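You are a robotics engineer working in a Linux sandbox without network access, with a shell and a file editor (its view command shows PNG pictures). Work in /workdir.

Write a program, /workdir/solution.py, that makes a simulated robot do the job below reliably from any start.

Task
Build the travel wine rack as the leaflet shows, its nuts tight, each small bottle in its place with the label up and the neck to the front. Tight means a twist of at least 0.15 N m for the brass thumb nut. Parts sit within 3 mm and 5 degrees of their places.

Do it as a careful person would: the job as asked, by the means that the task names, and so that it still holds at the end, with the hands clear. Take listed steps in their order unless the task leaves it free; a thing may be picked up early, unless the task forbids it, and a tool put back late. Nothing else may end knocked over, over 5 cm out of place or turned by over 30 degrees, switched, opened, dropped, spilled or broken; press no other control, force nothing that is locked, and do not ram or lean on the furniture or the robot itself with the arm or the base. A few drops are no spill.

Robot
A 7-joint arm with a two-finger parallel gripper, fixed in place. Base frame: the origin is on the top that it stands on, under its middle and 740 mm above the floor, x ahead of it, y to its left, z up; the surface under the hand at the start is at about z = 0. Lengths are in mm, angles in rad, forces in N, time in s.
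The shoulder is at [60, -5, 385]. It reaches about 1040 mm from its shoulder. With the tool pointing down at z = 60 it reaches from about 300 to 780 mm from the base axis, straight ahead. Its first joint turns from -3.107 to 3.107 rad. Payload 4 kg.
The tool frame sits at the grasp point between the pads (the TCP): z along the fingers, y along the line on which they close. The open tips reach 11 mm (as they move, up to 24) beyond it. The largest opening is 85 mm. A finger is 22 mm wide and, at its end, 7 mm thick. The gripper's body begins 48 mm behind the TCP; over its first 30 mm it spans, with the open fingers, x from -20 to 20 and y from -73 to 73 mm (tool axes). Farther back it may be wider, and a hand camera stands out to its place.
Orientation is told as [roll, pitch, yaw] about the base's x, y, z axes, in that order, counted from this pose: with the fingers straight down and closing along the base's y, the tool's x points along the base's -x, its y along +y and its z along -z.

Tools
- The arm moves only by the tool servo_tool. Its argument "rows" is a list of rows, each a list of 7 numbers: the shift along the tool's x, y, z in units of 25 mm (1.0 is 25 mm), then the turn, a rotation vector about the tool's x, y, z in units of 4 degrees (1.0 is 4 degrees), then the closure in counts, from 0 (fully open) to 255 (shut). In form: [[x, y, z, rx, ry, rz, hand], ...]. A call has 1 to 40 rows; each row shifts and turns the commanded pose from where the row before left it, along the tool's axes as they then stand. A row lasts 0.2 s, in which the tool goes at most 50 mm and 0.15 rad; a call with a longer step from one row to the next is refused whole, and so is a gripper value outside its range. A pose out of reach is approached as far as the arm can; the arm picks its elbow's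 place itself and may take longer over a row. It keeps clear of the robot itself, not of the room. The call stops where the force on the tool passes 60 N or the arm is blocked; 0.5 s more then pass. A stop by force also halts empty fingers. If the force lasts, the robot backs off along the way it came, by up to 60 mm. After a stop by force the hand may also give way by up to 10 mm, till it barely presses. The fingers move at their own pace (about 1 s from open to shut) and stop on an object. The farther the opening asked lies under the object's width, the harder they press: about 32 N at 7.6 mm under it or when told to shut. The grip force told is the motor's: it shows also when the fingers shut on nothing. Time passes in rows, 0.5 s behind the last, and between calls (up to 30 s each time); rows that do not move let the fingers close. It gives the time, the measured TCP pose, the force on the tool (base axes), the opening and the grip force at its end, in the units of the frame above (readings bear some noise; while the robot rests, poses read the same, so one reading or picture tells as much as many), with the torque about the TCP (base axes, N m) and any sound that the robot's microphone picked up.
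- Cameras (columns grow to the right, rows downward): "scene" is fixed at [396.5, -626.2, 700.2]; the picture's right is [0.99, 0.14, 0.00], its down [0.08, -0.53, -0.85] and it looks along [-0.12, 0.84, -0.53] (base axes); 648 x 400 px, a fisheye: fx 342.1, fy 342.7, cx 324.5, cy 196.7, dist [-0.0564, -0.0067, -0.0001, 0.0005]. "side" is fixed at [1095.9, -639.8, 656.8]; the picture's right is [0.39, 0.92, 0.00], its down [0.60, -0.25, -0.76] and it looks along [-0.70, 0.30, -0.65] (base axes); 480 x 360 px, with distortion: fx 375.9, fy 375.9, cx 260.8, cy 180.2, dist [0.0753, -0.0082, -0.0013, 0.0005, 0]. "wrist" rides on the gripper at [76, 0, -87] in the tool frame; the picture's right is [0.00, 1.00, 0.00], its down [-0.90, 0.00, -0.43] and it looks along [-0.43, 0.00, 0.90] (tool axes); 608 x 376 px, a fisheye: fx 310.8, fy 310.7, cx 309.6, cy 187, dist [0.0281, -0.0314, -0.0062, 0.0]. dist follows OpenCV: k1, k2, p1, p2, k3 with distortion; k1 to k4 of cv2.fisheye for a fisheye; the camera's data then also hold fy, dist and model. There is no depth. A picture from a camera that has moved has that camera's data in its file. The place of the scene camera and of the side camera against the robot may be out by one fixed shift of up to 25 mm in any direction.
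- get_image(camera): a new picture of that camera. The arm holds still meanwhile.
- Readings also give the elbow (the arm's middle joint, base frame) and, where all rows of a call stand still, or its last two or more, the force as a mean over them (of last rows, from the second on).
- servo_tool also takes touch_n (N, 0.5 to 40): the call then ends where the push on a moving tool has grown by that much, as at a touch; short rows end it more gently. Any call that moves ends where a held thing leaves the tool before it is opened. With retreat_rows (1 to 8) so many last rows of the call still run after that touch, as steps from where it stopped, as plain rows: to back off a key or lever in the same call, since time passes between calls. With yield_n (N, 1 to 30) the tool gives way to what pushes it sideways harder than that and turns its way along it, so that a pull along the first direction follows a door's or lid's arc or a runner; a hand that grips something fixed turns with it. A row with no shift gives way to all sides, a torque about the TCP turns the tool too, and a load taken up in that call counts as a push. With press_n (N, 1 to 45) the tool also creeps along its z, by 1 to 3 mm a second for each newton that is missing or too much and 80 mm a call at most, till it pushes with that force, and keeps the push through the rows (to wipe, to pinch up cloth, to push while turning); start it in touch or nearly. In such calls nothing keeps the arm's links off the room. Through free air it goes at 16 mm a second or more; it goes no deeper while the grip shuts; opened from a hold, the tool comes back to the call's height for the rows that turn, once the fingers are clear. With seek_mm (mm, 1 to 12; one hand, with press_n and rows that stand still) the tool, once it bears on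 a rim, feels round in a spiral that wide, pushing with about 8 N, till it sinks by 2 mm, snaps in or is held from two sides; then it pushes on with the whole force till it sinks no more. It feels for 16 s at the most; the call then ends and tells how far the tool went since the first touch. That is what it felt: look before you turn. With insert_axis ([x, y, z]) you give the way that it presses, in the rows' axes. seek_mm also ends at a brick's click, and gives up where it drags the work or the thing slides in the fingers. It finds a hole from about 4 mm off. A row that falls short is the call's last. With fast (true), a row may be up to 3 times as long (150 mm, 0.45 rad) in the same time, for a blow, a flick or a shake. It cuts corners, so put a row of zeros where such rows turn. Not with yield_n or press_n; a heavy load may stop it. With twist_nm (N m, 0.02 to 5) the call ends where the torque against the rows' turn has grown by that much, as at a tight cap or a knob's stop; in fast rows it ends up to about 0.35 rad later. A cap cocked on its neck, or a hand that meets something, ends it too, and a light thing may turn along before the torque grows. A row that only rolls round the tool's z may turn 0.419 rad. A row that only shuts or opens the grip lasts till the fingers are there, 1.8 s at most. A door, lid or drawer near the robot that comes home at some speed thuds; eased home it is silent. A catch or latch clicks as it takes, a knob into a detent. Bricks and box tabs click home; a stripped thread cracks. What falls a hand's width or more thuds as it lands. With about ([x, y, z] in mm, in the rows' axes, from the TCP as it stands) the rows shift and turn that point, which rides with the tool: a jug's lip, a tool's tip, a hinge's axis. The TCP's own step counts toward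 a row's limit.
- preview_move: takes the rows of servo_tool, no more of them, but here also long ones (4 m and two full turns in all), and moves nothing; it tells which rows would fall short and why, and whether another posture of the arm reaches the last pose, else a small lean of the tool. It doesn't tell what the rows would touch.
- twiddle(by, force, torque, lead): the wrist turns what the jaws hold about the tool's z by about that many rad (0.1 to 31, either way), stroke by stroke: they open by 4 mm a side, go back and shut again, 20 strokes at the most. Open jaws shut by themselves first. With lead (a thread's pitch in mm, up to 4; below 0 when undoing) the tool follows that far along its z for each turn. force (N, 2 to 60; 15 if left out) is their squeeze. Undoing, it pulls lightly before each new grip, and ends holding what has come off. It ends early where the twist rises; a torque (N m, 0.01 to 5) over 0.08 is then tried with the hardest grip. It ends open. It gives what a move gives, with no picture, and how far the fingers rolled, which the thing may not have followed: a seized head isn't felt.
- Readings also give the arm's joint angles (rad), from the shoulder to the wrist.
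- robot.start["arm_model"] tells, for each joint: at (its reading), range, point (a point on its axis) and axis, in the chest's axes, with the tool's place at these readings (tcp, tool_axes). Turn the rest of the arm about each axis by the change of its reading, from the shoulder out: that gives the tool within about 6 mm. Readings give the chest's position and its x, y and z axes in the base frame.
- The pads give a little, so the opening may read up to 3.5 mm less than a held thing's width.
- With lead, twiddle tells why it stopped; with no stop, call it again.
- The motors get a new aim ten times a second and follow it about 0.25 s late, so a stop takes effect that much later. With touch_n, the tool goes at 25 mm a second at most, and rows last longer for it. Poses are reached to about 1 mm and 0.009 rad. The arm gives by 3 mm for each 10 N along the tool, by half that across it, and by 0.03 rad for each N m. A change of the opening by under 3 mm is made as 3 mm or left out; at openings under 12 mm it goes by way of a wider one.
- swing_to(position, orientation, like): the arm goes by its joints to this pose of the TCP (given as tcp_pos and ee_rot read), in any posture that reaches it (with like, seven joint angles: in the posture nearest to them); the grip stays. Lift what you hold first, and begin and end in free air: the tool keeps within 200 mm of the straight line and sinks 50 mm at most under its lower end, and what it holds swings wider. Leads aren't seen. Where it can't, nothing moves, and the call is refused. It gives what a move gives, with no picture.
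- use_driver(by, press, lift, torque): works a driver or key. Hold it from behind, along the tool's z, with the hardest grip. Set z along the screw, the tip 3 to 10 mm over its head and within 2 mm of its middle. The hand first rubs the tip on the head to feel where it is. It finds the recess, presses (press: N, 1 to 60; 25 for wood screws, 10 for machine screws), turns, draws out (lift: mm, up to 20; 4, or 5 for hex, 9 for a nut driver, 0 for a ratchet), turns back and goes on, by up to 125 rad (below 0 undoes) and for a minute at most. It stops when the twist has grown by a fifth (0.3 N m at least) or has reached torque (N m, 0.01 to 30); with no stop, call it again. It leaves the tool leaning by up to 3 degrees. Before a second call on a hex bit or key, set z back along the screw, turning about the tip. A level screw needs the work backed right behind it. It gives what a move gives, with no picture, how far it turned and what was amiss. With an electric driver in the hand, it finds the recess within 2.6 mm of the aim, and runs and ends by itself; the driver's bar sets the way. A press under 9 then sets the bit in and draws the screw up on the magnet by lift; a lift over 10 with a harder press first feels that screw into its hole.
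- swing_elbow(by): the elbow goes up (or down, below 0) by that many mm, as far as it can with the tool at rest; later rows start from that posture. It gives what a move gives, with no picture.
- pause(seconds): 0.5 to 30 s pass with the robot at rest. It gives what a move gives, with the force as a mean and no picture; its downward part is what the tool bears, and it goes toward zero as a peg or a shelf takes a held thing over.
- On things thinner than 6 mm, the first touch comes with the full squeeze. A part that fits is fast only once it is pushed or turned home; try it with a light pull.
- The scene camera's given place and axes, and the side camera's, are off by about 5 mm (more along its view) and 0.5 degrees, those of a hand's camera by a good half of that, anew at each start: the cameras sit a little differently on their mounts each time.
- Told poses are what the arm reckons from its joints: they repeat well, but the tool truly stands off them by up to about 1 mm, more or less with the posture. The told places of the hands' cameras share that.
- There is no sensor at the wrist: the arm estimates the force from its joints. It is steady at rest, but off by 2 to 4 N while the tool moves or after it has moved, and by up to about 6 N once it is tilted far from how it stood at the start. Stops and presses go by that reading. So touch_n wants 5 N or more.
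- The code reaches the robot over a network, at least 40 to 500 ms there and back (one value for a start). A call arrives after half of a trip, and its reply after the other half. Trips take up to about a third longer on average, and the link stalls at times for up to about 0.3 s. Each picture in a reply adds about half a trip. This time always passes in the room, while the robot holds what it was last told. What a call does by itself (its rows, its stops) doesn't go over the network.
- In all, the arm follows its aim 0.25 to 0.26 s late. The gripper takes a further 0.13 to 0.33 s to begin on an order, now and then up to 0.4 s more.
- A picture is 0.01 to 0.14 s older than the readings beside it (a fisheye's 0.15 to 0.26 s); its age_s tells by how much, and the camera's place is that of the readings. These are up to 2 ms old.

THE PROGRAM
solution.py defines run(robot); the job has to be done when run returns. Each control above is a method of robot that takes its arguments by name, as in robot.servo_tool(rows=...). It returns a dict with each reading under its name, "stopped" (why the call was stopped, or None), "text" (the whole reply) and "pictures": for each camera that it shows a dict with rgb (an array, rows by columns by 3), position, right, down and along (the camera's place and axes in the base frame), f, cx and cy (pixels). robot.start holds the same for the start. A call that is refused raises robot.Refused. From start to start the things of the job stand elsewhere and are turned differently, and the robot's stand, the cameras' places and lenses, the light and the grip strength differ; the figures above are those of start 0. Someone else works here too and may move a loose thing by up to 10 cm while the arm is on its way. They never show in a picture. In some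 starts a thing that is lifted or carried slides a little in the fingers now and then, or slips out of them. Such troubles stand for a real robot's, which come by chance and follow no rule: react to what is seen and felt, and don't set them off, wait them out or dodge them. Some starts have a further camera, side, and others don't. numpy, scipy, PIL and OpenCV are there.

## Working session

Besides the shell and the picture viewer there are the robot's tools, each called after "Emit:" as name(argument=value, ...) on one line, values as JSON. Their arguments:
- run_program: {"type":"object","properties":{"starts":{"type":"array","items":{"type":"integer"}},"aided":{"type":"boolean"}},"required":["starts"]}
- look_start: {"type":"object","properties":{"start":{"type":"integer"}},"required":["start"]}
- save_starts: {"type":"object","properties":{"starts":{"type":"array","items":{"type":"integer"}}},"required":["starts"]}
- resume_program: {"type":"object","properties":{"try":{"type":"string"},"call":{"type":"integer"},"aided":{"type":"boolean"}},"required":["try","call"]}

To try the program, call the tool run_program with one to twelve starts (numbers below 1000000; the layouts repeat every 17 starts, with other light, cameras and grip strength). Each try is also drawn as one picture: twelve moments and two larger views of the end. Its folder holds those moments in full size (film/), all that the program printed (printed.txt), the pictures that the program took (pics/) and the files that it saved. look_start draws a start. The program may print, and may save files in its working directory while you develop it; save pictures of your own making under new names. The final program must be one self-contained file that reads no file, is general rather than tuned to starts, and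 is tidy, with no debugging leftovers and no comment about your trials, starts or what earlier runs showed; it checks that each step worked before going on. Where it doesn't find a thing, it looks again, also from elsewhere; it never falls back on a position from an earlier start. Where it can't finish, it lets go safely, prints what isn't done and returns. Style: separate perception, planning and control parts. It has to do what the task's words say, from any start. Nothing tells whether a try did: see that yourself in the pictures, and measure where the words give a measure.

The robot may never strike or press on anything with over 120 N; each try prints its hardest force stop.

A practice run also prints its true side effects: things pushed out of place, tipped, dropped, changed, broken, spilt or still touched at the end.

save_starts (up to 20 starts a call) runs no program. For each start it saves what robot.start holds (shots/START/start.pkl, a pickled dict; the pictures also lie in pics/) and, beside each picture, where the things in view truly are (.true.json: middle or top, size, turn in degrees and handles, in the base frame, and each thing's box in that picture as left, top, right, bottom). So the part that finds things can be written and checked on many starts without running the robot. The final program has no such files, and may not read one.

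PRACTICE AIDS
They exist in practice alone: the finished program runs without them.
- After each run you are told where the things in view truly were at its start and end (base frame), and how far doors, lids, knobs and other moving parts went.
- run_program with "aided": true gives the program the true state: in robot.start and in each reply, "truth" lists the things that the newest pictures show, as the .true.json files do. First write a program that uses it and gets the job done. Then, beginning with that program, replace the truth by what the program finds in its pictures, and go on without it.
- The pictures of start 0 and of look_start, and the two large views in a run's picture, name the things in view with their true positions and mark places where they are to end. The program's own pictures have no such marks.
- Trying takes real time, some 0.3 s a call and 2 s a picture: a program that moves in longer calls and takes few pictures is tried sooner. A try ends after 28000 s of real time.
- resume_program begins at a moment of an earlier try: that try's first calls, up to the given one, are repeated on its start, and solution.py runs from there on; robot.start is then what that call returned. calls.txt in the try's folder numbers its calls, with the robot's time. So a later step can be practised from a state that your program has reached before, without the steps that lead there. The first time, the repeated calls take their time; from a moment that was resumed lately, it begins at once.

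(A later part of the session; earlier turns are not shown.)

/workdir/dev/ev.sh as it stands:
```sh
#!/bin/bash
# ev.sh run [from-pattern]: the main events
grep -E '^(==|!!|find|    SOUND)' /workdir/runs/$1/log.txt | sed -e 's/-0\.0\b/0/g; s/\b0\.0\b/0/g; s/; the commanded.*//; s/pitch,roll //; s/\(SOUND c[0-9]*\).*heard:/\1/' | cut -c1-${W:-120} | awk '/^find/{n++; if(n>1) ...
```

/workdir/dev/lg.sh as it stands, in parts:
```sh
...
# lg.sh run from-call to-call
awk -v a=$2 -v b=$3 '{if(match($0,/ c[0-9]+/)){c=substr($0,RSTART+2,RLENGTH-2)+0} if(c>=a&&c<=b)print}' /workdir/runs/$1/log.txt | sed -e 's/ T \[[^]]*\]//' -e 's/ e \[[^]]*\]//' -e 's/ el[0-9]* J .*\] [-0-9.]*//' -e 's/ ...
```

```bash
cd /workdir; for s in 123 132 133 135; do echo "#### $s"; grep -E '^(== TIGHTEN|!!|== INSP|    twiddle|   stroke)' runs/020_start$s/log.txt | sed -e 's/ T \[\([^ ]*\) \([^ ]*\) \([^]]*\)\]/ Tz \3/' -e 's/ e \[[^]]*\]//' -e 's/ el[0-9]* J .*\] [-0-9.]*//' | sed -n '/TIGHTEN/,$p' | cut -c1-190 | head -42; done
```

```text
#### 123
== TIGHTEN [297.4 1.4 133.3] lean 0.07 20 c480
   stroke c506 t979 z133.1 False 21.6/0.01 21.6/0.04 21.6/0.13 21.6/0.08 21.6/0.03 21.6/-0.01 21.3/0.11 21.3/-0.04 21.3/0.12 21.3/0.11
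   stroke c525 t1007 z132.9 False 20.7/-0.16 20.7/-0.17 20.7/-0.13 20.7/-0.09 20.7/0.05 20.7/0.00 20.7/-0.05 20.7/0.06 20.7/0.00 20.7/0.02
   stroke c541 t1029 z132.6 False 21.3/0.11 20.7/-0.02 20.7/0.04 20.7/0.10 20.7/0.09 20.7/-0.04 20.7/0.03 20.7/-0.01 20.7/-0.15 20.7/0.16
   stroke c558 t1053 z132.2 False 21.3/0.09 20.7/-0.06 20.7/0.00 20.7/0.01 20.7/0.05 20.7/-0.07 20.7/0.15 20.7/-0.12 20.7/0.02 20.7/0.20
   stroke c576 t1079 z131.9 False 21.3/0.11 20.7/-0.07 20.7/0.00 20.7/0.09 20.7/-0.11 20.7/-0.03 20.7/-0.02 20.7/0.04 20.7/0.02 20.7/-0.02
   stroke c594 t1105 z131.4 False 21.3/0.09 20.7/0.04 20.7/0.12 20.7/-0.10 20.7/0.11 20.7/-0.04 20.7/0.04 20.7/0.01 20.7/-0.06 20.7/0.12
   stroke c611 t1129 z131.1 False 21.3/0.02 20.7/-0.09 20.7/-0.14 20.7/0.08 20.7/-0.06 20.7/-0.09 20.7/-0.03 20.7/0.04 20.7/0.03 20.7/0.19
   stroke c629 t1155 z130.6 False 21.3/0.22 20.7/0.11 20.7/0.09 20.7/-0.03 20.7/0.10 20.7/0.04 20.7/0.07 20.7/0.06 20.7/0.05 20.7/-0.11
   stroke c648 t1183 z130.3 False 21.3/-0.06 20.7/0.05 20.7/-0.08 20.7/-0.03 20.7/-0.08 20.7/-0.05 20.7/-0.05 20.7/-0.04 20.7/-0.03 20.7/-0.07
   stroke c664 t1205 z129.8 False 21.3/0.03 20.7/-0.07 20.7/-0.09 20.7/-0.20 20.7/-0.04 20.7/-0.04 20.7/-0.04 20.7/0.00 20.7/0.00 20.7/0.04
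   stroke c680 t1227 z129.6 False 21.6/-0.06 20.7/0.09 20.7/-0.04 20.7/-0.01 20.7/0.01 20.7/-0.24 20.7/-0.03 20.7/-0.09 20.7/-0.06 20.7/-0.05
   stroke c698 t1252 z129.2 False 21.3/-0.09 20.7/0.02 20.7/-0.03 20.7/-0.03 20.7/-0.20 20.7/-0.14 20.7/-0.06 20.7/-0.09 20.7/-0.16 20.7/-0.04
   stroke c714 t1274 z128.8 False 21.3/-0.01 20.7/-0.11 20.7/-0.07 20.7/-0.12 20.7/-0.08 20.7/0.05 20.7/-0.11 20.7/-0.01 20.7/0.03 20.7/0.03
   stroke c733 t1304 z128.5 False 21.3/0.06 20.7/-0.07 20.7/-0.07 20.7/-0.11 20.7/-0.14 20.7/-0.04 20.7/0.14 20.7/-0.01 20.7/-0.01 20.7/-0.07
   stroke c750 t1329 z128.2 False 21.3/-0.08 20.7/-0.22 20.7/-0.17 20.7/0.00 20.7/-0.06 20.7/0.07 20.7/-0.03 20.7/-0.06 20.7/0.04 20.7/-0.03
   stroke c766 t1352 z128.0 True 21.3/-0.15 20.7/0.07 20.7/-0.10 20.7/-0.01 20.7/-0.09 20.7/-0.06 20.7/0.16 20.7/0.09 20.7/0.20 22.1/0.12
   stroke c774 t1362 z128.0 True 21.3/-0.01 22.1/0.08
== TIGHTEN [240.4 57.9 133.4] lean 0.28 17 c804
   stroke c828 t1448 z133.5 False 21.3/-0.07 20.7/-0.03 20.7/-0.08 20.7/0.01 20.7/-0.16 20.7/-0.37 20.7/-0.19 20.7/-0.26 20.7/-0.03
   stroke c845 t1473 z133.1 False 21.3/-0.03 21.3/-0.16 21.3/-0.19 20.7/-0.23 20.7/-0.07 20.7/-0.15 20.7/-0.17 20.7/-0.15 20.7/-0.06
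   stroke c861 t1495 z132.7 False 21.3/-0.01 21.3/-0.24 20.7/-0.23 20.7/-0.26 20.7/-0.10 20.7/-0.19 20.7/-0.17 20.7/0.00 20.7/-0.15
   stroke c877 t1518 z132.1 False 21.3/0.03 21.3/-0.24 21.3/-0.16 21.3/-0.07 20.7/0.01 20.7/-0.25 20.7/-0.21 20.7/-0.16 20.7/-0.20
   stroke c894 t1543 z131.9 False 21.3/-0.11 21.3/0.00 21.3/-0.12 20.7/-0.26 20.7/-0.23 20.7/-0.32 20.7/-0.26 20.7/0.04 20.7/-0.08
   stroke c910 t1565 z131.6 False 21.3/-0.15 21.3/-0.09 21.3/-0.16 21.3/-0.18 21.3/-0.10 20.7/-0.13 20.7/-0.10 20.7/-0.13 20.7/0.10
   stroke c928 t1592 z131.5 False 21.3/-0.08 21.3/-0.05 20.7/-0.17 20.7/-0.10 20.7/-0.02 20.7/-0.10 20.7/-0.22 20.7/-0.10 20.7/-0.15
   stroke c944 t1614 z130.8 False 21.3/-0.16 21.3/-0.12 21.3/-0.17 20.7/-0.26 20.7/-0.23 20.7/0.00 20.7/-0.19 20.7/-0.11 20.7/-0.03
   stroke c963 t1643 z130.7 False 21.3/0.06 21.3/-0.17 21.3/-0.12 20.7/-0.18 20.7/-0.04 20.7/-0.05 20.7/-0.24 20.7/-0.20 20.7/-0.17
   stroke c980 t1670 z130.2 False 21.3/-0.03 21.3/-0.22 21.3/-0.23 21.3/-0.34 20.7/-0.27 20.7/-0.32 20.7/-0.13 20.7/-0.23 20.7/-0.08
   stroke c997 t1694 z129.8 False 21.3/-0.09 21.3/-0.12 21.3/-0.13 21.3/-0.13 20.7/-0.18 20.7/-0.07 20.7/-0.21 20.7/-0.20 20.7/-0.04
   stroke c1013 t1718 z129.4 False 21.3/-0.03 21.3/-0.12 21.3/0.08 21.3/-0.17 20.7/-0.19 20.7/-0.25 20.7/-0.26 20.7/-0.05 20.7/-0.08
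   stroke c1029 t1741 z129.0 False 21.3/-0.02 21.3/-0.12 21.3/-0.18 20.7/-0.14 20.7/-0.08 20.7/-0.21 20.7/-0.32 20.7/0.02 20.7/-0.13
   stroke c1047 t1768 z128.6 False 21.3/-0.11 21.3/-0.04 21.3/-0.07 21.3/-0.18 20.7/0.05 20.7/-0.29 20.7/-0.33 20.7/-0.09 20.7/-0.03
   stroke c1064 t1793 z128.2 False 21.3/-0.10 21.3/0.03 21.3/0.02 21.3/-0.15 20.7/-0.30 20.7/-0.20 20.7/-0.21 20.7/-0.33 20.7/0.00
   stroke c1080 t1816 z128.0 False 21.3/-0.08 21.3/-0.15 21.3/-0.04 20.7/-0.19 20.7/-0.25 20.7/-0.18 20.7/-0.07 20.7/-0.10 20.7/-0.04
   stroke c1088 t1826 z127.7 True 21.3/-0.19 22.1/-0.22
   stroke c1097 t1838 z127.4 True 21.3/-0.25 22.1/0.06
== TIGHTEN [463.6 169.2 133.8] lean 0.00 20 c1125
    twiddle 16.232 c1136 t1961 [464.3 169.1 158.7] F [1.1 -1.9 -0.7] Tz -0.01 w 33.9 g0 
    twiddle 15.708 c1138 t2035 [464.7 169.0 155.2] F [-0.4 -1.6 -1.6] Tz 0.00 w 33.9 g0 
    twiddle 12.566 c1140 t2102 [464.5 168.9 155.5] F [1.3 -1.3 -1.3] Tz 0.04 w 33.9 g0 
    twiddle 10.193 c1142 t2173 [464.3 168.9 155.1] F [1.1 -2.8 -2.0] Tz -0.02 w 31.9 g0 
#### 132
== TIGHTEN [399.7 -287.2 132.9] lean 0.00 20 c530
    twiddle 16.232 c541 t1124 [399.8 -288.9 157.1] F [-0.3 0.6 1.1] Tz -0.07 w 32.9 g0 
    twiddle 15.708 c543 t1197 [399.5 -289.1 155.2] F [-3.0 0.3 -0.1] Tz 0.02 w 31.9 g0 
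    twiddle 5.847 c547 t1243 [400.2 -289.1 153.9] F [-1.3 -1.9 -0.7] Tz 0.13 w 31.9 g0 the twist at the wrist rose to the torque asked for
    twiddle 7.243 c549 t1315 [399.5 -288.4 155.6] F [-2.4 -0.6 -0.5] Tz 0.14 w 31.9 g0 
    twiddle 6.109 c552 t1362 [399.3 -289.6 155.7] F [-1.1 -1.0 0.5] Tz 0.02 w 31.6 g0 
!! MISHAP c555 a nut does not get tight
== INSPECT c557
== TIGHTEN [399.4 -290.3 128.6] lean 0.00 20 c567
    twiddle 0.367 c580 t1425 [399.7 -288.9 155.1] F [-1.2 0.2 -0.3] Tz 0.10 w 33.1 g0 the twist at the wrist rose to the torque asked for
    twiddle 12.741 c582 t1489 [400.6 -289.2 156.2] F [-0.2 -0.2 -0.3] Tz 0.17 w 31.9 g0 
    twiddle 6.493 c586 t1558 [399.4 -288.9 155.7] F [-1.0 -0.4 0.6] Tz -0.01 w 32.9 g0 the twist at the wrist rose to the torque asked for
    twiddle 3.595 c588 t1583 [399.0 -289.0 154.2] F [-0.9 -0.5 1.1] Tz -0.09 w 33.6 g0 
!! MISHAP c592 a nut does not get tight
== INSPECT c594
== TIGHTEN [399.1 -289.0 129.7] lean 0.00 20 c604
    twiddle 9.739 c619 t1698 [399.1 -288.0 158.3] F [-0.6 0.4 0.7] Tz -0.04 w 33.1 g0 the twist at the wrist rose to the torque asked for
    twiddle 10.804 c621 t1780 [399.7 -288.7 156.0] F [-1.8 0.2 0.4] Tz -0.04 w 32.9 g0 
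    twiddle 0.663 c623 t1796 [400.3 -288.4 155.1] F [-0.5 0.6 -0.6] Tz -0.04 w 33.1 g0 the twist at the wrist rose to the torque asked for
    twiddle 5.201 c626 t1860 [399.4 -288.7 155.9] F [-1.0 0.2 -1.2] Tz 0.01 w 31.9 g0 
    twiddle 0.0 c628 t1879 [399.8 -281.7 143.8] F [-0.4 -0.1 0.0] Tz -0.02 w 16.3 g22 the grip shut on nothing
!! MISHAP c628 the grip shut on nothing
== INSPECT c630
== TIGHTEN [398.3 -299.6 127.8] lean 0.00 20 c640
    twiddle 13.107 c650 t1987 [397.6 -298.6 155.7] F [-1.1 0.0 1.2] Tz 0.06 w 33.6 g0 
    twiddle 0.838 c652 t2013 [398.1 -298.5 155.1] F [-1.7 0.2 -1.8] Tz 0.12 w 33.1 g0 the twist at the wrist rose to the torque asked for
    twiddle 5.341 c654 t2042 [398.3 -299.1 154.9] F [-1.9 -0.1 -0.7] Tz 0.02 w 32.4 g0 
!! MISHAP c657 a nut does not get tight
== INSPECT c659
== TIGHTEN [398.3 -299.4 128.3] lean 0.00 20 c669
    twiddle 6.789 c680 t2157 [398.3 -299.1 155.8] F [-1.3 -0.6 0.9] Tz 0.03 w 33.6 g0 
    twiddle 4.049 c682 t2206 [398.4 -299.3 155.7] F [-1.3 -0.2 0.1] Tz 0.04 w 31.9 g0 the twist at the wrist rose to the torque asked for
    twiddle 10.943 c684 t2266 [398.1 -298.9 156.2] F [-0.8 -0.7 -0.7] Tz 0.20 w 31.9 g0 
!! MISHAP c688 a nut does not get tight
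== INSPECT c690
== TIGHTEN [398.3 -299.1 128.2] lean 0.00 20 c705
    twiddle 8.988 c720 t2399 [398.1 -299.1 155.6] F [-0.6 2.1 1.1] Tz 0.13 w 34.0 g0 the twist at the wrist rose to the torque asked for
    twiddle 6.405 c724 t2474 [398.5 -296.6 155.3] F [-1.1 0.6 0.2] Tz 0.03 w 31.9 g0 
    twiddle 2.967 c726 t2529 [398.6 -298.8 155.4] F [-1.1 1.7 -0.9] Tz 0.16 w 34.0 g0 the twist at the wrist rose to the torque asked for
    twiddle 1.763 c728 t2551 [397.9 -299.2 154.7] F [-1.8 -0.9 1.0] Tz 0.07 w 33.1 g0 the twist at the wrist rose to the torque asked for
== TIGHTEN [319.4 -287.3 132.6] lean 0.00 20 c761
    twiddle 16.406 c770 t2686 [318.9 -289.1 157.0] F [-2.1 0.1 0.2] Tz 0.01 w 32.9 g0 
#### 133
== TIGHTEN [382.7 -112.1 133.2] lean 0.00 20 c633
    twiddle 16.581 c647 t1334 [382.4 -111.4 157.3] F [2.2 -0.9 1.8] Tz 0.06 w 32.7 g0 
    twiddle 15.708 c650 t1411 [382.4 -111.7 154.8] F [1.5 -0.5 2.3] Tz 0.08 w 32.1 g0 
    twiddle 5.393 c652 t1453 [382.3 -112.1 153.3] F [1.0 0.5 0.4] Tz -0.01 w 32.1 g0 the twist at the wrist rose to the torque asked for
    twiddle 10.996 c654 t1528 [382.7 -111.7 155.8] F [2.2 -1.5 1.5] Tz 0.12 w 32.1 g0 
    twiddle 3.368 c656 t1562 [382.4 -111.3 155.2] F [1.6 -1.7 1.0] Tz -0.01 w 32.1 g0 
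!! MISHAP c660 a nut does not get tight
== INSPECT c662
== TIGHTEN [382.5 -111.5 127.4] lean 0.00 20 c672
    twiddle 6.458 c684 t1650 [383.1 -112.1 155.3] F [1.6 -2.1 2.7] Tz 0.07 w 32.1 g0 the twist at the wrist rose to the torque asked for
    twiddle 9.966 c686 t1718 [382.9 -112.8 157.0] F [2.3 -1.7 1.6] Tz 0.08 w 33.9 g0 
    twiddle 2.426 c689 t1749 [382.6 -112.0 154.9] F [2.3 0.2 2.4] Tz -0.01 w 32.7 g0 
!! MISHAP c692 a nut does not get tight
== INSPECT c694
== TIGHTEN [382.4 -111.5 128.2] lean 0.00 20 c709
    twiddle 4.259 c720 t1842 [382.8 -111.5 154.9] F [3.3 -1.2 0.7] Tz -0.09 w 32.1 g0 the twist at the wrist rose to the torque asked for
    twiddle 2.286 c723 t1875 [382.8 -111.8 154.7] F [1.5 -0.8 2.0] Tz 0.04 w 32.1 g0 the twist at the wrist rose to the torque asked for
== TIGHTEN [459.4 -90.2 133.3] lean 0.00 20 c760
    twiddle 16.232 c771 t2022 [459.4 -90.1 157.7] F [2.1 -0.5 0.6] Tz -0.05 w 32.7 g0 
    twiddle 15.708 c773 t2095 [459.5 -89.9 155.0] F [3.4 -1.5 0.9] Tz 0.07 w 32.1 g0 
    twiddle 5.847 c775 t2137 [459.1 -90.1 154.4] F [1.4 -2.0 1.6] Tz -0.10 w 32.1 g0 the twist at the wrist rose to the torque asked for
    twiddle 13.439 c777 t2212 [459.7 -90.3 155.6] F [1.9 -1.2 0.8] Tz 0.10 w 32.1 g0 
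    twiddle 0.035 c783 t2242 [459.2 -90.0 154.2] F [3.1 0.3 1.0] Tz -0.07 w 32.1 g0 the twist at the wrist rose to the torque asked for
    twiddle 0.506 c786 t2252 [458.8 -90.7 155.0] F [1.9 -0.9 1.7] Tz -0.08 w 32.1 g0 
!! MISHAP c790 a nut does not get tight
== INSPECT c792
== TIGHTEN [459.8 -89.1 128.3] lean 0.00 20 c804
    twiddle 13.107 c818 t2381 [460.0 -90.7 155.6] F [3.2 -0.9 0.9] Tz 0.05 w 33.9 g0 
    twiddle 0.785 c821 t2408 [460.1 -90.3 154.5] F [2.0 -1.2 0.7] Tz -0.09 w 32.7 g0 the twist at the wrist rose to the torque asked for
    twiddle 6.213 c823 t2436 [459.8 -90.1 155.6] F [2.1 -1.6 1.5] Tz 0.08 w 32.1 g0 
!! MISHAP c826 a nut does not get tight
== INSPECT c828
== TIGHTEN [460.8 -90.3 126.8] lean 0.00 20 c842
    twiddle 11.153 c853 t2562 [459.1 -90.2 154.0] F [2.2 -2.4 0.4] Tz 0.07 w 33.6 g0 
    twiddle 1.257 c855 t2589 [459.7 -89.7 155.0] F [3.2 -1.9 1.3] Tz 0.02 w 33.3 g0 the twist at the wrist rose to the torque asked for
    twiddle 6.44 c857 t2632 [459.8 -90.2 155.2] F [2.1 -2.0 1.2] Tz 0.03 w 32.7 g0 
!! MISHAP c860 a nut does not get tight
== INSPECT c862
== TIGHTEN [459.4 -90.3 127.5] lean 0.00 20 c872
    twiddle 3.91 c885 t2736 [459.8 -89.4 154.3] F [1.7 -1.2 1.3] Tz 0.06 w 33.9 g0 the twist at the wrist rose to the torque asked for
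    twiddle 6.213 c887 t2785 [459.6 -90.5 156.3] F [0.9 -0.9 0.6] Tz 0.02 w 32.1 g0 the twist at the wrist rose to the torque asked for
!! MISHAP c890 a nut does not get tight
#### 135
== TIGHTEN [337.0 -133.9 133.4] lean 0.00 20 c529
    twiddle 16.581 c542 t1217 [336.4 -133.5 157.0] F [0.0 -2.3 -1.4] Tz -0.01 w 31.8 g0 
    twiddle 15.708 c544 t1291 [336.3 -134.2 154.6] F [0.1 -0.6 -1.6] Tz -0.26 w 31.8 g0 
    twiddle 5.411 c547 t1334 [337.6 -133.6 154.0] F [1.1 -0.2 -1.1] Tz -0.09 w 31.8 g0 the twist at the wrist rose to the torque asked for
    twiddle 0.017 c549 t1349 [335.7 -134.1 154.4] F [2.1 -0.9 0.2] Tz -0.07 w 31.8 g0 the twist at the wrist rose to the torque asked for
!! MISHAP c552 a nut does not get tight
== INSPECT c554
== TIGHTEN [335.9 -133.9 130.4] lean 0.00 20 c565
    twiddle 0.035 c581 t1424 [337.6 -134.3 157.2] F [1.7 -1.2 0.4] Tz -0.11 w 32.9 g0 the twist at the wrist rose to the torque asked for
    twiddle 0.017 c583 t1439 [337.5 -134.2 157.0] F [2.3 -0.9 0.1] Tz 0.18 w 31.8 g0 the twist at the wrist rose to the torque asked for
== TIGHTEN [414.2 -113.3 134.0] lean 0.00 20 c611
    twiddle 16.406 c625 t1579 [413.8 -113.4 158.3] F [0.2 -1.5 -0.4] Tz -0.05 w 33.9 g0 
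    twiddle 12.566 c628 t1642 [413.8 -113.1 156.2] F [1.7 1.0 -0.3] Tz -0.09 w 33.6 g0 
    twiddle 9.006 c631 t1701 [415.4 -113.1 154.8] F [0.3 -1.5 -1.3] Tz 0.02 w 32.9 g0 the twist at the wrist rose to the torque asked for
    twiddle 4.974 c633 t1749 [413.4 -112.4 155.6] F [0.3 -0.6 -0.5] Tz -0.24 w 31.8 g0 the twist at the wrist rose to the torque asked for
!! MISHAP c637 a nut does not get tight
== INSPECT c639
== TIGHTEN [414.5 -113.6 130.1] lean 0.00 20 c649
    twiddle 0.768 c661 t1820 [415.0 -113.0 156.9] F [1.1 -0.3 -0.2] Tz -0.01 w 32.9 g0 the twist at the wrist rose to the torque asked for
    twiddle 7.575 c663 t1879 [413.9 -113.0 157.3] F [0.8 -0.7 -0.9] Tz -0.16 w 31.8 g0 the twist at the wrist rose to the torque asked for
== TIGHTEN [398.0 -362.6 133.9] lean 0.00 20 c691
    twiddle 16.057 c704 t2014 [397.3 -361.4 158.3] F [2.1 0.1 -0.6] Tz -0.11 w 32.9 g0 
    twiddle 15.708 c706 t2088 [397.7 -361.9 156.1] F [0.7 1.3 -1.9] Tz -0.12 w 31.8 g0 
    twiddle 5.847 c708 t2137 [398.0 -362.0 153.5] F [1.6 -2.0 -0.4] Tz -0.11 w 31.8 g0 the twist at the wrist rose to the torque asked for
    twiddle 4.433 c711 t2193 [398.0 -361.7 155.5] F [1.7 -0.8 -1.5] Tz -0.16 w 31.8 g0 the twist at the wrist rose to the torque asked for
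== TIGHTEN [475.5 -340.5 134.3] lean 0.00 20 c743
    twiddle 16.057 c756 t2338 [475.0 -340.9 158.5] F [0.4 -0.1 -2.1] Tz -0.08 w 33.2 g0 
    twiddle 15.708 c760 t2417 [474.7 -341.1 156.0] F [0.6 0.5 -0.6] Tz -0.09 w 31.8 g0 
    twiddle 5.847 c762 t2458 [475.1 -341.0 154.7] F [1.0 -1.1 -1.0] Tz -0.15 w 31.8 g0 the twist at the wrist rose to the torque asked for
    twiddle 4.992 c764 t2511 [475.1 -341.3 155.5] F [0.3 0.0 -1.6] Tz -0.13 w 31.8 g0 the twist at the wrist rose to the torque asked for
== INSPECT c768
== INSPECT c851
```

```bash
cd /workdir; for s in 123; do echo "#### $s"; grep -E '^(== TIGHTEN|!!|== INSP|    twiddle)' runs/020_start$s/log.txt | sed -e 's/ T \[\([^ ]*\) \([^ ]*\) \([^]]*\)\]/ Tz \3/' -e 's/ e \[[^]]*\]//' -e 's/ el[0-9]* J .*\] [-0-9.]*//' -e 's/ F \[[^]]*\]//' -e 's/the twist at the wrist//' -e 's/to the torque asked for//' | sed -n '/463.6/,$p' | cut -c1-110 | head -24; done; for s in 120 122 123 126 130 132 133 135; do echo -n "$s "; grep -E 'grip0' runs/020_start$s/log.txt | sed -e 's/.* w \([0-9.]*\) \(g[0-9]*\).*/\1\2/' | head -12 | tr '\n' ' '; echo; done
```

```text
#### 123
== TIGHTEN [463.6 169.2 133.8] lean 0.00 20 c1125
    twiddle 16.232 c1136 t1961 [464.3 169.1 158.7] Tz -0.01 w 33.9 g0 
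    twiddle 15.708 c1138 t2035 [464.7 169.0 155.2] Tz 0.00 w 33.9 g0 
    twiddle 12.566 c1140 t2102 [464.5 168.9 155.5] Tz 0.04 w 33.9 g0 
    twiddle 10.193 c1142 t2173 [464.3 168.9 155.1] Tz -0.02 w 31.9 g0 
!! MISHAP c1145 a nut does not get tight
== INSPECT c1147
== TIGHTEN [465.1 168.9 128.6] lean 0.00 20 c1156
    twiddle 11.222 c1168 t2283 [463.9 168.8 156.7] Tz -0.08 w 33.3 g0 
    twiddle 10.228 c1171 t2345 [464.2 168.8 155.1] Tz -0.14 w 33.9 g0 
!! MISHAP c1175 a nut does not get tight
== INSPECT c1177
== TIGHTEN [464.3 169.5 126.4] lean 0.00 20 c1187
    twiddle 1.955 c1200 t2413 [464.1 168.8 153.4] Tz 0.02 w 33.3 g0  rose 
    twiddle 14.137 c1202 t2489 [464.0 169.2 156.4] Tz -0.12 w 31.9 g0 
    twiddle 2.758 c1205 t2534 [463.5 169.1 154.6] Tz -0.07 w 32.5 g0 
!! MISHAP c1211 a nut does not get tight
== INSPECT c1213
== TIGHTEN [463.6 169.0 128.6] lean 0.00 20 c1226
    twiddle 13.107 c1238 t2665 [464.9 168.8 155.9] Tz -0.03 w 33.3 g0 
    twiddle 8.029 c1241 t2713 [464.0 169.1 154.9] Tz -0.06 w 31.9 g0 
!! MISHAP c1245 a nut does not get tight
== INSPECT c1247
== TIGHTEN [463.9 168.7 127.9] lean 0.00 20 c1257
120 16.0g38 16.0g38 49.3g38 49.3g37 49.3g37 49.3g38 14.7g38 14.4g37 14.4g38 14.4g38 16.0g38 16.0g39 
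122 15.9g31 15.9g31 49.2g31 49.2g31 49.6g30 49.6g30 50.0g30 49.6g30 14.8g31 14.4g31 14.4g31 14.1g31 
123 16.0g23 16.0g23 49.3g23 49.6g22 49.3g23 14.0g23 14.0g22 14.0g23 14.3g23 16.0g23 16.0g22 21.3g23 
126 15.9g28 15.9g28 49.1g28 49.7g27 49.1g27 49.7g27 50.0g28 49.1g27 14.9g28 14.3g28 14.9g28 14.0g28 
130 16.0g33 16.0g33 16.0g33 49.3g32 49.3g32 49.3g32 49.6g32 49.3g32 13.9g33 13.9g32 13.9g33 13.9g32 
132 16.1g22 16.1g22 49.2g22 49.2g22 49.6g22 49.6g22 49.2g22 13.9g22 14.4g22 13.9g22 14.8g22 16.1g22 
133 15.9g26 15.9g26 15.9g26 49.2g26 49.2g26 49.2g25 49.5g25 50.1g25 49.2g26 14.1g26 14.7g26 14.7g25 
135 16.1g25 16.1g25 49.3g25 49.3g25 49.7g25 49.3g24 14.0g25 14.0g25 14.0g25 14.3g25 14.3g25 16.1g25 
```

```bash
cd /workdir; for s in 131 134; do echo "#### $s"; W=130 dev/ev.sh 020_start$s | tail -22; done
```

```text
#### 131
== TAKE rail [101.9 -461.7 5.0 0 0 0.3] to [0 40.0 16.0 0 0 180.0] [0 0] c73
!! MISHAP c81 the rail is not where it was
find [101.9 -461.7 5.0] missing [('rail', None), ('rail', None)]
find [796.1 -270.6 29.5] missing [('rail', None), ('rail', None)] (x8)
== TAKE rail [732.0 -407.5 5.0 0 0 0.2] to [0 40.0 16.0 0 0 180.0] [15.0 0] c187
== TAKE rail [732.2 -461.2 5.0 0 0 0.2] to [0 -40.0 16.0 0 0 180.0] [30.0 0] c221
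== INSPECT c254
== TAKE red bottle [73.3 -269.7 29.5 0 0 90.1] to [-68.0 -37.0 58.5 0 0 -90.0] [-6.0 0] c266
== TAKE purple bottle [759.4 -272.2 29.5 0 0 -89.9] to [58.9 336.4 30.5 0.1 0.1 -9.6] [-6.0 3.0] c298
!! MISHAP c319 the purple bottle met something on its way down
find [759.5 -273.4 30.2] missing [('rail', None), ('rail', None)]
find [-0.7 -272.7 29.5] missing [('rail', None)] (x7)
== TAKE purple bottle [759.0 -272.5 29.5 0 0 -89.9] to [58.9 336.4 30.5 0.1 0.1 -9.6] [-6.0 3.0] c415
#### 134
== TAKE rail [124.1 -462.6 5.0 0 0 2.0] to [0 40.0 16.0 0 0 180.0] [0 0] c72
!! MISHAP c77 the rail is not where it was
find [124.1 -462.6 5.0] missing [('rail', None), ('rail', None)]
find [845.8 -272.1 29.5] missing [('rail', None), ('rail', None)] (x8)
== TAKE rail [712.3 -462.2 5.0 0 0 -0.2] to [0 40.0 16.0 0 0 180.0] [18.0 0] c182
!! MISHAP c220 the rail has slipped
!! MISHAP c223 the rail has slipped
find [712.4 -463.3 6.1] missing [('rail', None), ('rail', None)]
find [52.7 -273.6 29.5] missing [('rail', None), ('rail', None)] (x8)
== TAKE rail [780.6 -409.1 5.0 0 0 -0.1] to [0 40.0 16.0 0 0 180.0] [30.0 0] c325
!! MISHAP c372 no rail can be brought to its place
```

```bash
cd /workdir; for s in 146 127 130 135; do echo "#### $s"; W=125 dev/ev.sh 020_start$s | grep -v INSPECT | grep -B1 -A2 -E '^(!!|    SOUND)' | grep -v -E 'TIGHTEN|does not get' | head -30; done
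```

```text
#### 146
== TAKE spacer [99.7 -241.7 5.0 0 0 105.0] to [-118.0 40.0 46.0 0 0 -165.0] [-4.0 0] c276
!! MISHAP c289 stopped in row 5: the held thing left the tool
find [98.8 -242.2 97.5] missing [('spacer', None)]
find [-0.4 -407.4 5.0] missing [] (x6)
--
== TAKE spacer [94.9 -191.6 5.0 0 0 105.0] to [118.0 -40.0 46.0 0 0 165.0] [-12.0 0] c388
!! MISHAP c418 no spacer can be brought to its place
#### 127
== TAKE nut [570.2 -303.5 5.0 0 0 165.0] to [-118.0 40.0 128.0 0 0 180.0] [-4.0 0] c494
!! MISHAP c501 the nut is not where it was
find [570.2 -303.5 5.0] missing []
== TAKE nut [561.8 -371.0 5.0 0 0 180.0] to [-118.0 40.0 128.0 0 0 180.0] [-4.0 0] c514
    SOUND c531 thud stopped in row 4: the held thing left the tool
!! MISHAP c531 stopped in row 4: the held thing left the tool
find [562.5 -370.6 240.2] missing [('nut', None)]
find [268.9 -99.0 45.9] missing [] (x8)
== TAKE nut [562.3 -301.3 5.0 0 0 -180.0] to [-118.0 40.0 128.0 0 0 180.0] [-4.0 0] c631
!! MISHAP c637 the nut is not where it was
find [562.3 -301.3 5.0] missing [('nut', None)]
find [268.9 -99.0 45.9] missing [] (x6)
== TAKE nut [562.5 -300.9 5.0 0 0 -180.0] to [-118.0 40.0 128.0 0 0 180.0] [-4.0 0] c714
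!! MISHAP c719 the nut is not where it was
find [562.5 -300.9 5.0] missing [('nut', None)]
find [268.9 -99.0 45.9] missing [] (x6)
== TAKE nut [562.5 -300.9 5.0 0 0 -180.0] to [-118.0 40.0 128.0 0 0 180.0] [-4.0 0] c798
!! MISHAP c805 the nut is not where it was
find [562.5 -300.9 5.0] missing [('nut', None)]
find [268.9 -99.0 45.9] missing [] (x6)
== TAKE nut [562.8 -301.3 5.0 0 0 -180.0] to [-118.0 40.0 128.0 0 0 180.0] [-4.0 0] c883
!! MISHAP c888 the nut is not where it was
find [562.8 -301.3 5.0] missing [('nut', None)]
find [430.6 -221.1 52.4] missing [] (x4)
--
!! MISHAP c1319 no nut can be brought to its place
#### 130
== TAKE rail [0.4 -409.1 5.0 0 0 -0.2] to [0 -40.0 16.0 0 0 180.0] [0 0] c198
!! MISHAP c212 stopped in row 3: the held thing left the tool
find [0.7 -409.4 73.2] missing [('rail', None)]
find [696.0 -272.6 29.5] missing [('rail', None)] (x10)
--
== TAKE red bottle [-27.3 -270.2 29.5 0 0 89.9] to [-68.0 -37.0 58.5 0 0 -90.0] [-6.0 0] c384
!! MISHAP c402 the red bottle met something on its way down
find [-27.0 -269.8 30.9] missing []
== TAKE red bottle [-27.7 -267.4 29.5 0 0 89.6] to [-68.0 -37.0 58.5 0 0 -90.0] [-6.0 0] c418
--
== TAKE white bottle [732.9 -271.3 29.5 0 0 89.8] to [0 -37.0 58.5 0 0 -90.0] [0 -3.0] c474
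!! MISHAP c507 a part is not in its place
== TAKE blue bottle [328.8 -327.3 58.2 0.1 0.1 -136.5] to [68.0 -37.0 58.5 0 0 -90.0] [-6.0 0] c516
== TAKE spacer [519.1 -252.3 5.0 0 0 150.0] to [-118.0 -40.0 46.0 0 0 165.0] [-4.0 0] c544
--
== TAKE spacer [112.9 -202.3 5.0 0 0 105.0] to [118.0 40.0 46.0 0 0 -165.0] [-8.0 0] c634
!! MISHAP c644 stopped in row 4: the held thing left the tool
find [113.3 -203.3 97.1] missing []
== TAKE spacer [112.6 -202.2 5.0 0 0 105.0] to [118.0 40.0 46.0 0 0 -165.0] [-8.0 0] c656
--
== TAKE green bottle [-101.2 -273.4 29.5 0 0 -90.1] to [0 -37.0 140.5 0 0 -90.0] [0 0] c1314
!! MISHAP c1351 a part is not in its place
== TAKE yellow bottle [241.5 -221.8 139.7 -0.7 0.2 -136.6] to [-68.0 -37.0 140.5 0 0 -90.0] [0 0] c1360
#### 135
== TAKE spacer [205.4 -210.4 5.0 0 0 120.0] to [-118.0 40.0 46.0 0 0 -165.0] [0 0] c294
!! MISHAP c308 stopped in row 4: the held thing left the tool
find [204.9 -210.0 96.8] missing []
== TAKE spacer [204.8 -210.3 5.0 0 0 120.0] to [-118.0 40.0 46.0 0 0 -165.0] [0 0] c320
--
== TAKE nut [619.0 -353.0 5.0 0 0 165.0] to [-118.0 40.0 128.0 0 0 180.0] [0 0] c587
== TAKE nut [210.4 -310.6 5.0 0 0 -180.0] to [118.0 -40.0 128.0 0 0 180.0] [0 0] c667
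```

```bash
cd /workdir; cat src/f_find.py src/g_scene.py
```

```text
# =============================================================================
# Perception: finding parts
# =============================================================================
# A colour's tint is (log red/green, log green/blue).
TINTS = {"red": (0.65, -0.10), "blue": (-0.26, -0.45), "green": (-0.48, 0.24),
         "yellow": (0.05, 0.40), "purple": (0.30, -0.50), "brass": (0.11, 0.38), "walnut": (0.21, 0.10)}


def likeness(view, colour):
    """How much each pixel has of a colour, from 0 to about 1."""
    red, green, blue = np.moveaxis(np.log(view.rgb + np.float32(12)), 2, 0)
    tint, light = red - green + 1j * (green - blue), (red + green + blue) / 3
    if colour == "walnut":
        return 0.5 * (5.3 - np.maximum(light, 4.7)) - np.abs(tint - complex(*TINTS[colour])).astype(np.float32)
    if colour == "white":
        return np.clip((light - 4.9) / 0.5 - np.abs(tint) / 0.2, 0, 1)
    tint = tint / complex(*TINTS[colour])
    return np.clip(1.6 * (tint.real - 1.5 * np.abs(tint.imag)), 0, 1).astype(np.float32)


class Ground:
    """A square grid on the bench, on which several pictures are laid together."""

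    def __init__(self, views, centre, half, grain):
        self.views, self.grain, self.rim = views, grain, int(170 / grain)
        steps = grain * np.arange(-int(half / grain) - self.rim, int(half / grain) + self.rim + 1)
        self.xy = np.dstack(np.meshgrid(centre[0] + steps, centre[1] + steps))
        self.size = len(steps) - 2 * self.rim
        self.layout = lru_cache(None)(self._layout)

    def _layout(self, view, z):
        points = np.dstack([self.xy, np.full(self.xy.shape[:2], z)])
        pixels, sight = view.project(points), view.camera.p - points
        seen = ndimage.minimum_filter(view.inside(view.free, pixels), 3)
        return pixels, seen * np.maximum(sight[..., 2] / np.linalg.norm(sight, axis=2) - 0.35, 0) ** 2

    def mean(self, z, layer):
        """The mean of layer(view, pixels) over the pictures that see a cell of this level."""
        total, weights = 0.0, 1e-6
        for view in self.views:
            pixels, weight = self.layout(view, z)
            total, weights = total + layer(view, pixels) * weight, weights + weight
        return total / weights

    def colour(self, z, colour, blur):
        field = self.mean(z, lambda view, pixels: view.sample(likeness(view, colour), pixels))
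        return ndimage.gaussian_filter(field.astype(np.float32), blur / self.grain)

    def edges(self, z):
        """Edges on this level as complex numbers, with twice the angle of their normal."""
        def oriented(view, pixels):
            flat = cv2.GaussianBlur(view.sample(view.channels, pixels), (0, 0), 0.7)
            slope = (np.gradient(flat, axis=1) + 1j * np.gradient(flat, axis=0)) ** 2
            return slope.sum(2) / (np.abs(slope).sum(2) + 6.0 ** 2)
        field = self.mean(z, oriented).astype(np.complex64)
        return ndimage.gaussian_filter(field, 0.8) - ndimage.gaussian_filter(field, 5.0)

    def at(self, field, yaw, xs, ys):
        """For a part turned like this on each cell, the field at some of its points."""
        cells = np.round(Pose.flat(0, 0, 0, yaw)(box(xs, ys, (0,))) / self.grain).astype(int) + self.rim
        stack = np.stack([field[row:row + self.size, col:col + self.size] for col, row, _ in cells])
        return stack.reshape(len(xs), len(ys), self.size, self.size)

    def best(self, score, yaws, count):
        """The poses at which score(yaw) peaks, the best first."""
        top, turn_at = np.full((self.size,) * 2, -np.inf), np.zeros((self.size,) * 2)
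        for yaw in yaws:
            value = score(yaw)
            turn_at[value > top] = yaw
            top = np.maximum(top, value)
        cells = np.argwhere((top >= ndimage.maximum_filter(top, int(24 / self.grain) | 1)) & (top > 0.05))
        cells = sorted(map(tuple, cells), key=lambda cell: -top[cell])[:count]
        return [(top[cell], Pose.flat(*self.xy[self.rim + cell[0], self.rim + cell[1]], 0, turn_at[cell])) for cell in cells]

    def slabs(self, count):
        field, (x, y) = self.edges(SLAB[2]), SLAB[:2] / 2

        def score(yaw):
            long = self.at(field, yaw, np.linspace(10 - x, x - 10, 9), (-y, y)).mean((0, 1))
            short = self.at(field, yaw, (-x, x), np.linspace(10 - y, y - 10, 5)).mean((0, 1))
            return ((short - long) * np.exp(-2j * yaw)).real / 2
        return self.best(score, np.arange(0, np.pi, 0.03), count)

    def rails(self, count):
        field = self.colour(TRAY_Z + 17, "walnut", 2)

        def score(yaw):
            bar = self.at(field, yaw, np.linspace(-124, 124, 9), (-26, -19, -4, 4, 19, 26))
            middle = bar[:, 2:4].min(1)
            sides = middle - np.maximum(bar[:, :2].min(1), bar[:, 4:].min(1))
            ends = middle[[0, -1]] - self.at(field, yaw, (-142, 142), (0,))[:, 0]
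            return np.tanh(np.vstack([sides, ends]) / 0.15).mean(0)
        return self.best(score, np.arange(0, np.pi, 0.035), count)

    def bottles(self, colour, count):
        field = self.colour(TRAY_Z + BOTTLE_R + 10, colour, 3)

        def score(yaw):
            cap = self.at(field, yaw, (62, 88), (0,)).mean((0, 1))
            label = self.at(field, yaw, (-58, -28, 3), (-15, 15)).mean((0, 1))
            glass = self.at(field, yaw, (-76, 20, 32), (-12, 12)).mean((0, 1))
            return (cap + label + 2 * np.minimum(cap, label)) / 4 - glass
        return self.best(score, np.arange(0, 2 * np.pi, 0.07), count)

    def brass(self, heights, count):
        field = sum(self.colour(TRAY_Z + z, "brass", 3) for z in heights) / len(heights)
        ring = np.mean([self.at(field, yaw, (-20, 20), (0,)).mean((0, 1)) for yaw in np.arange(4) * np.pi / 4], 0)
        return self.best(lambda yaw: self.at(field, yaw, (0,), (0,))[0, 0] - ring, [0.0], count)


def strip_evidence(view, base):
    """How plainly the long side that faces this view shows both ends of the strip."""
    side = np.sign(base.inverse(view.camera.p)[1])
    xs = np.outer((-1, 1), STRIP_HALF + np.array([-9, -7, -5, -3, 3, 5, 7, 9])).ravel()
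    pixels = view.project(base(box(xs, (side * SLAB[1] / 2,), np.arange(0, SLAB[2]))))
    if not view.inside(view.free, pixels).all():
        return np.nan
    face = view.sample(np.log(view.rgb + np.float32(12)), pixels).reshape(2, 2, 4, -1).mean(2)
    steps = face[:, 0] - face[:, 1]
    return np.sqrt(max(np.mean(steps[0] * steps[1]), 0.0))


# =============================================================================
# Perception: what is where
# =============================================================================
LYING_SLACK = np.array([4.0, 4.0, 0.7, 1e-4, 1e-4, 0.03])
ROUND_SLACK = np.array([4.0, 4.0, 0.7, 1e-4, 1e-4, 0.0])
BASE_SLACK = np.array([3.0, 3.0, 0.5, 1e-3, 1e-3, 0.02])
MOUNT_SLACK = np.array([4.0, 4.0, 6.0, 0.008, 0.008, 0.008])
HOLD_SLACK = {RAILS: [2.0, 0.6, 1.0, 0.003, 0.02, 0.006], BOTTLES: [2.0, 0.5, 1.0, 0.0, 0.02, 0.006],
              SPACERS: [0.0, 0.5, 2.0, 0.004, 0.01, 0.0], NUTS: [0.0, 0.5, 2.0, 0.0, 0.0, 0.0]}
IN_SIGHT = 0.5
SURE = {BASE: 0.75, RAILS: 0.8, BOTTLES: 0.62, SPACERS: 0.72, NUTS: 0.72}
KIT = [(BOTTLES, colour) for colour in LOWER_ROW + UPPER_ROW] + 4 * [(RAILS, None), (SPACERS, None), (NUTS, None)]


class Scene:
    """What the robot believes to be on the bench and in its hand."""

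    def __init__(self):
        self.base, self.parts, self.beds, self.bench = None, [], [], None
        self.held, self.hold = None, None

    def others(self, *but):
        return [part for part in self.parts + [self.base] if part is not None and part not in but]

    def loose(self, kind):
        return [part for part in self.parts if part.kind is kind and not part.fitted]

    def missing(self):
        wanted = list(KIT)
        for part in self.parts:
            wanted.remove((part.kind, part.colour))
        return wanted

    def fit(self, part, views, slack, search=None):
        if self.held:
            self.held.pose = views[-1].tool @ self.hold
        return fit_outline(part.kind.outline, views, part.pose, slack, search, self.others(part))

    def move_base(self, pose):
        shift = pose @ self.base.pose.inverse
        for part in self.parts:
            if part.fitted:
                part.pose = shift @ part.pose
        self.base.pose = pose

    def calibrate(self, views, pose):
        """Fits the base and the camera's mount together to views from all sides."""
        fit = fit_outline(base_edges, views, pose, [8, 8, 0.3, 0.001, 0.001, 0.05], mount_slack=MOUNT_SLACK)
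        if fit.quality > SURE[BASE]:
            self.base = Part(BASE, fit.pose)
        return fit.quality > SURE[BASE]

    def find_base(self, views, centre):
        mount = views[0].mount
        for _, pose in Ground(views, centre, 600, 4.0).slabs(3):
            if self.calibrate(views, pose):
                return True
            for view in views:
                view.remount(mount)
        return False

    def find_base_again(self, views):
        before = self.base.pose
        guesses = [Pose.flat(*pose.p, before.yaw + wrap(pose.yaw - before.yaw, np.pi))
                   for _, pose in Ground(views, before.p, 130, 2.5).slabs(5)]
        for guess in [before] + [pose for pose in guesses if abs(wrap(pose.yaw - before.yaw)) < 1.0]:
            self.move_base(guess)
            fit = self.fit(self.base, views, BASE_SLACK, [10, 10, 0, 0, 0, 0.05])
            if fit.quality > SURE[BASE]:
                self.move_base(fit.pose)
                return True
        self.move_base(before)
        return False

    def rod_offset(self, view, place):
        """How far the stub of the rod at a place is seen from where the base has it."""
        foot = self.base.pose @ Pose([place.p[0], place.p[1], 0])
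        fit = fit_outline(stub_edges, [view], foot, [3, 3, 0, 0, 0, 0], [4, 4, 0, 0, 0, 0], [self.held])
        return foot.inverse(fit.pose.p) * (fit.quality > IN_SIGHT)

    def inspect(self, parts, views):
        """Checks fitted parts.  Those that sit awry count as loose, those not seen as missing."""
        for part in parts:
            slack = [3, 3, 1.5, 0.1 * (part.kind is BOTTLES), 0.003, 0.02 * (part.kind not in ROUND)]
            fit = self.fit(part, views, slack, [4, 4, 0, 0, 0, 0])
            error = np.abs(part.pose.step_to(fit.pose))
            if fit.quality < IN_SIGHT:
                self.parts.remove(part)
            elif part.kind is BOTTLES and (np.hypot(*error[:2]) > 2.3 or error[3:].max() > np.radians(4.5)):
                part.pose, part.fitted = Pose([*fit.pose.p[:2], part.pose.p[2]], fit.pose.R), False

    def find_parts(self, views, centre, half, kinds=(BOTTLES, RAILS, SPACERS, NUTS)):
        """Adds those of the missing parts that these views show round a place."""
        ground = Ground(views, centre, half, max(2.0, half / 160))
        for kind, colour in dict.fromkeys(self.missing()):
            if kind not in kinds:
                continue
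            if kind is BOTTLES:
                guesses = ground.bottles(colour, 2)
            else:
                guesses = ground.rails(8) if kind is RAILS else ground.brass((11,) if kind is NUTS else (11, 42), 14)
            fits = [self._try_guess(kind, pose, views) for score, pose in guesses if score > 0.4]
            for fit in sorted(fits, key=lambda fit: -fit.quality):
                part = Part(kind, fit.pose, colour, views)
                if fit.quality > SURE[kind] and (kind, colour) in self.missing() and not self._crowded(part):
                    self.parts.append(part)

    def _crowded(self, part):
        return any(part.overlaps(other) for other in self.others(self.held))

    def _try_guess(self, kind, pose, views):
        part = Part(kind, pose.shifted((TRAY_Z - 1.5 + kind.rest) * UP))
        if self._crowded(part):
            return Fit(pose)
        search = [6, 6, 0, 0, 0, 0] if kind in ROUND else [10, 6, 0, 0, 0, 0.08 if kind is BOTTLES else 0.04]
        fit = self.fit(part, views, [6, 6, 3, 1e-4, 1e-4, 0 if kind in ROUND else 0.06], search)
        fit.pose.p[2] = kind.rest + (TRAY_Z if fit.pose.p[2] - kind.rest > TRAY_Z / 2 else 0.0)
        return fit if fit.views > 1 or kind not in ROUND else Fit(pose)


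def clutter(part):
    """Gives a function that rates a tool pose by the edges, such as a tray's rim,
    that lie where its fingertips would come down beside a round part."""
    tips = box(np.arange(-12, 13, 3), np.outer((-1, 1), part.kind.width / 2 + np.arange(6, 19, 2)).ravel(), (0,))
    yaws = np.arange(12) * np.pi / 12
    found = [[1e-4] for _ in yaws]
    for view in part.views if part.kind is NUTS else ():
        slope = np.hypot(*np.gradient(np.log(view.channels[..., 0] + 12)))
        for yaw, values in zip(yaws, found):
            points = Pose.flat(*(part.pose.p + 4 * UP), yaw)(tips)
            pixels = view.project(points)
            values.extend(view.sample(slope, pixels)[view.inside(view.free, pixels) & ~part.hides(view.camera.p, points)])
    levels = np.array([np.sqrt(np.mean(np.square(values))) for values in found])
    return lambda tool: 0.5 * np.interp(lean_and_yaw(tool)[1], yaws, levels / levels.min() - 1, period=np.pi)
```

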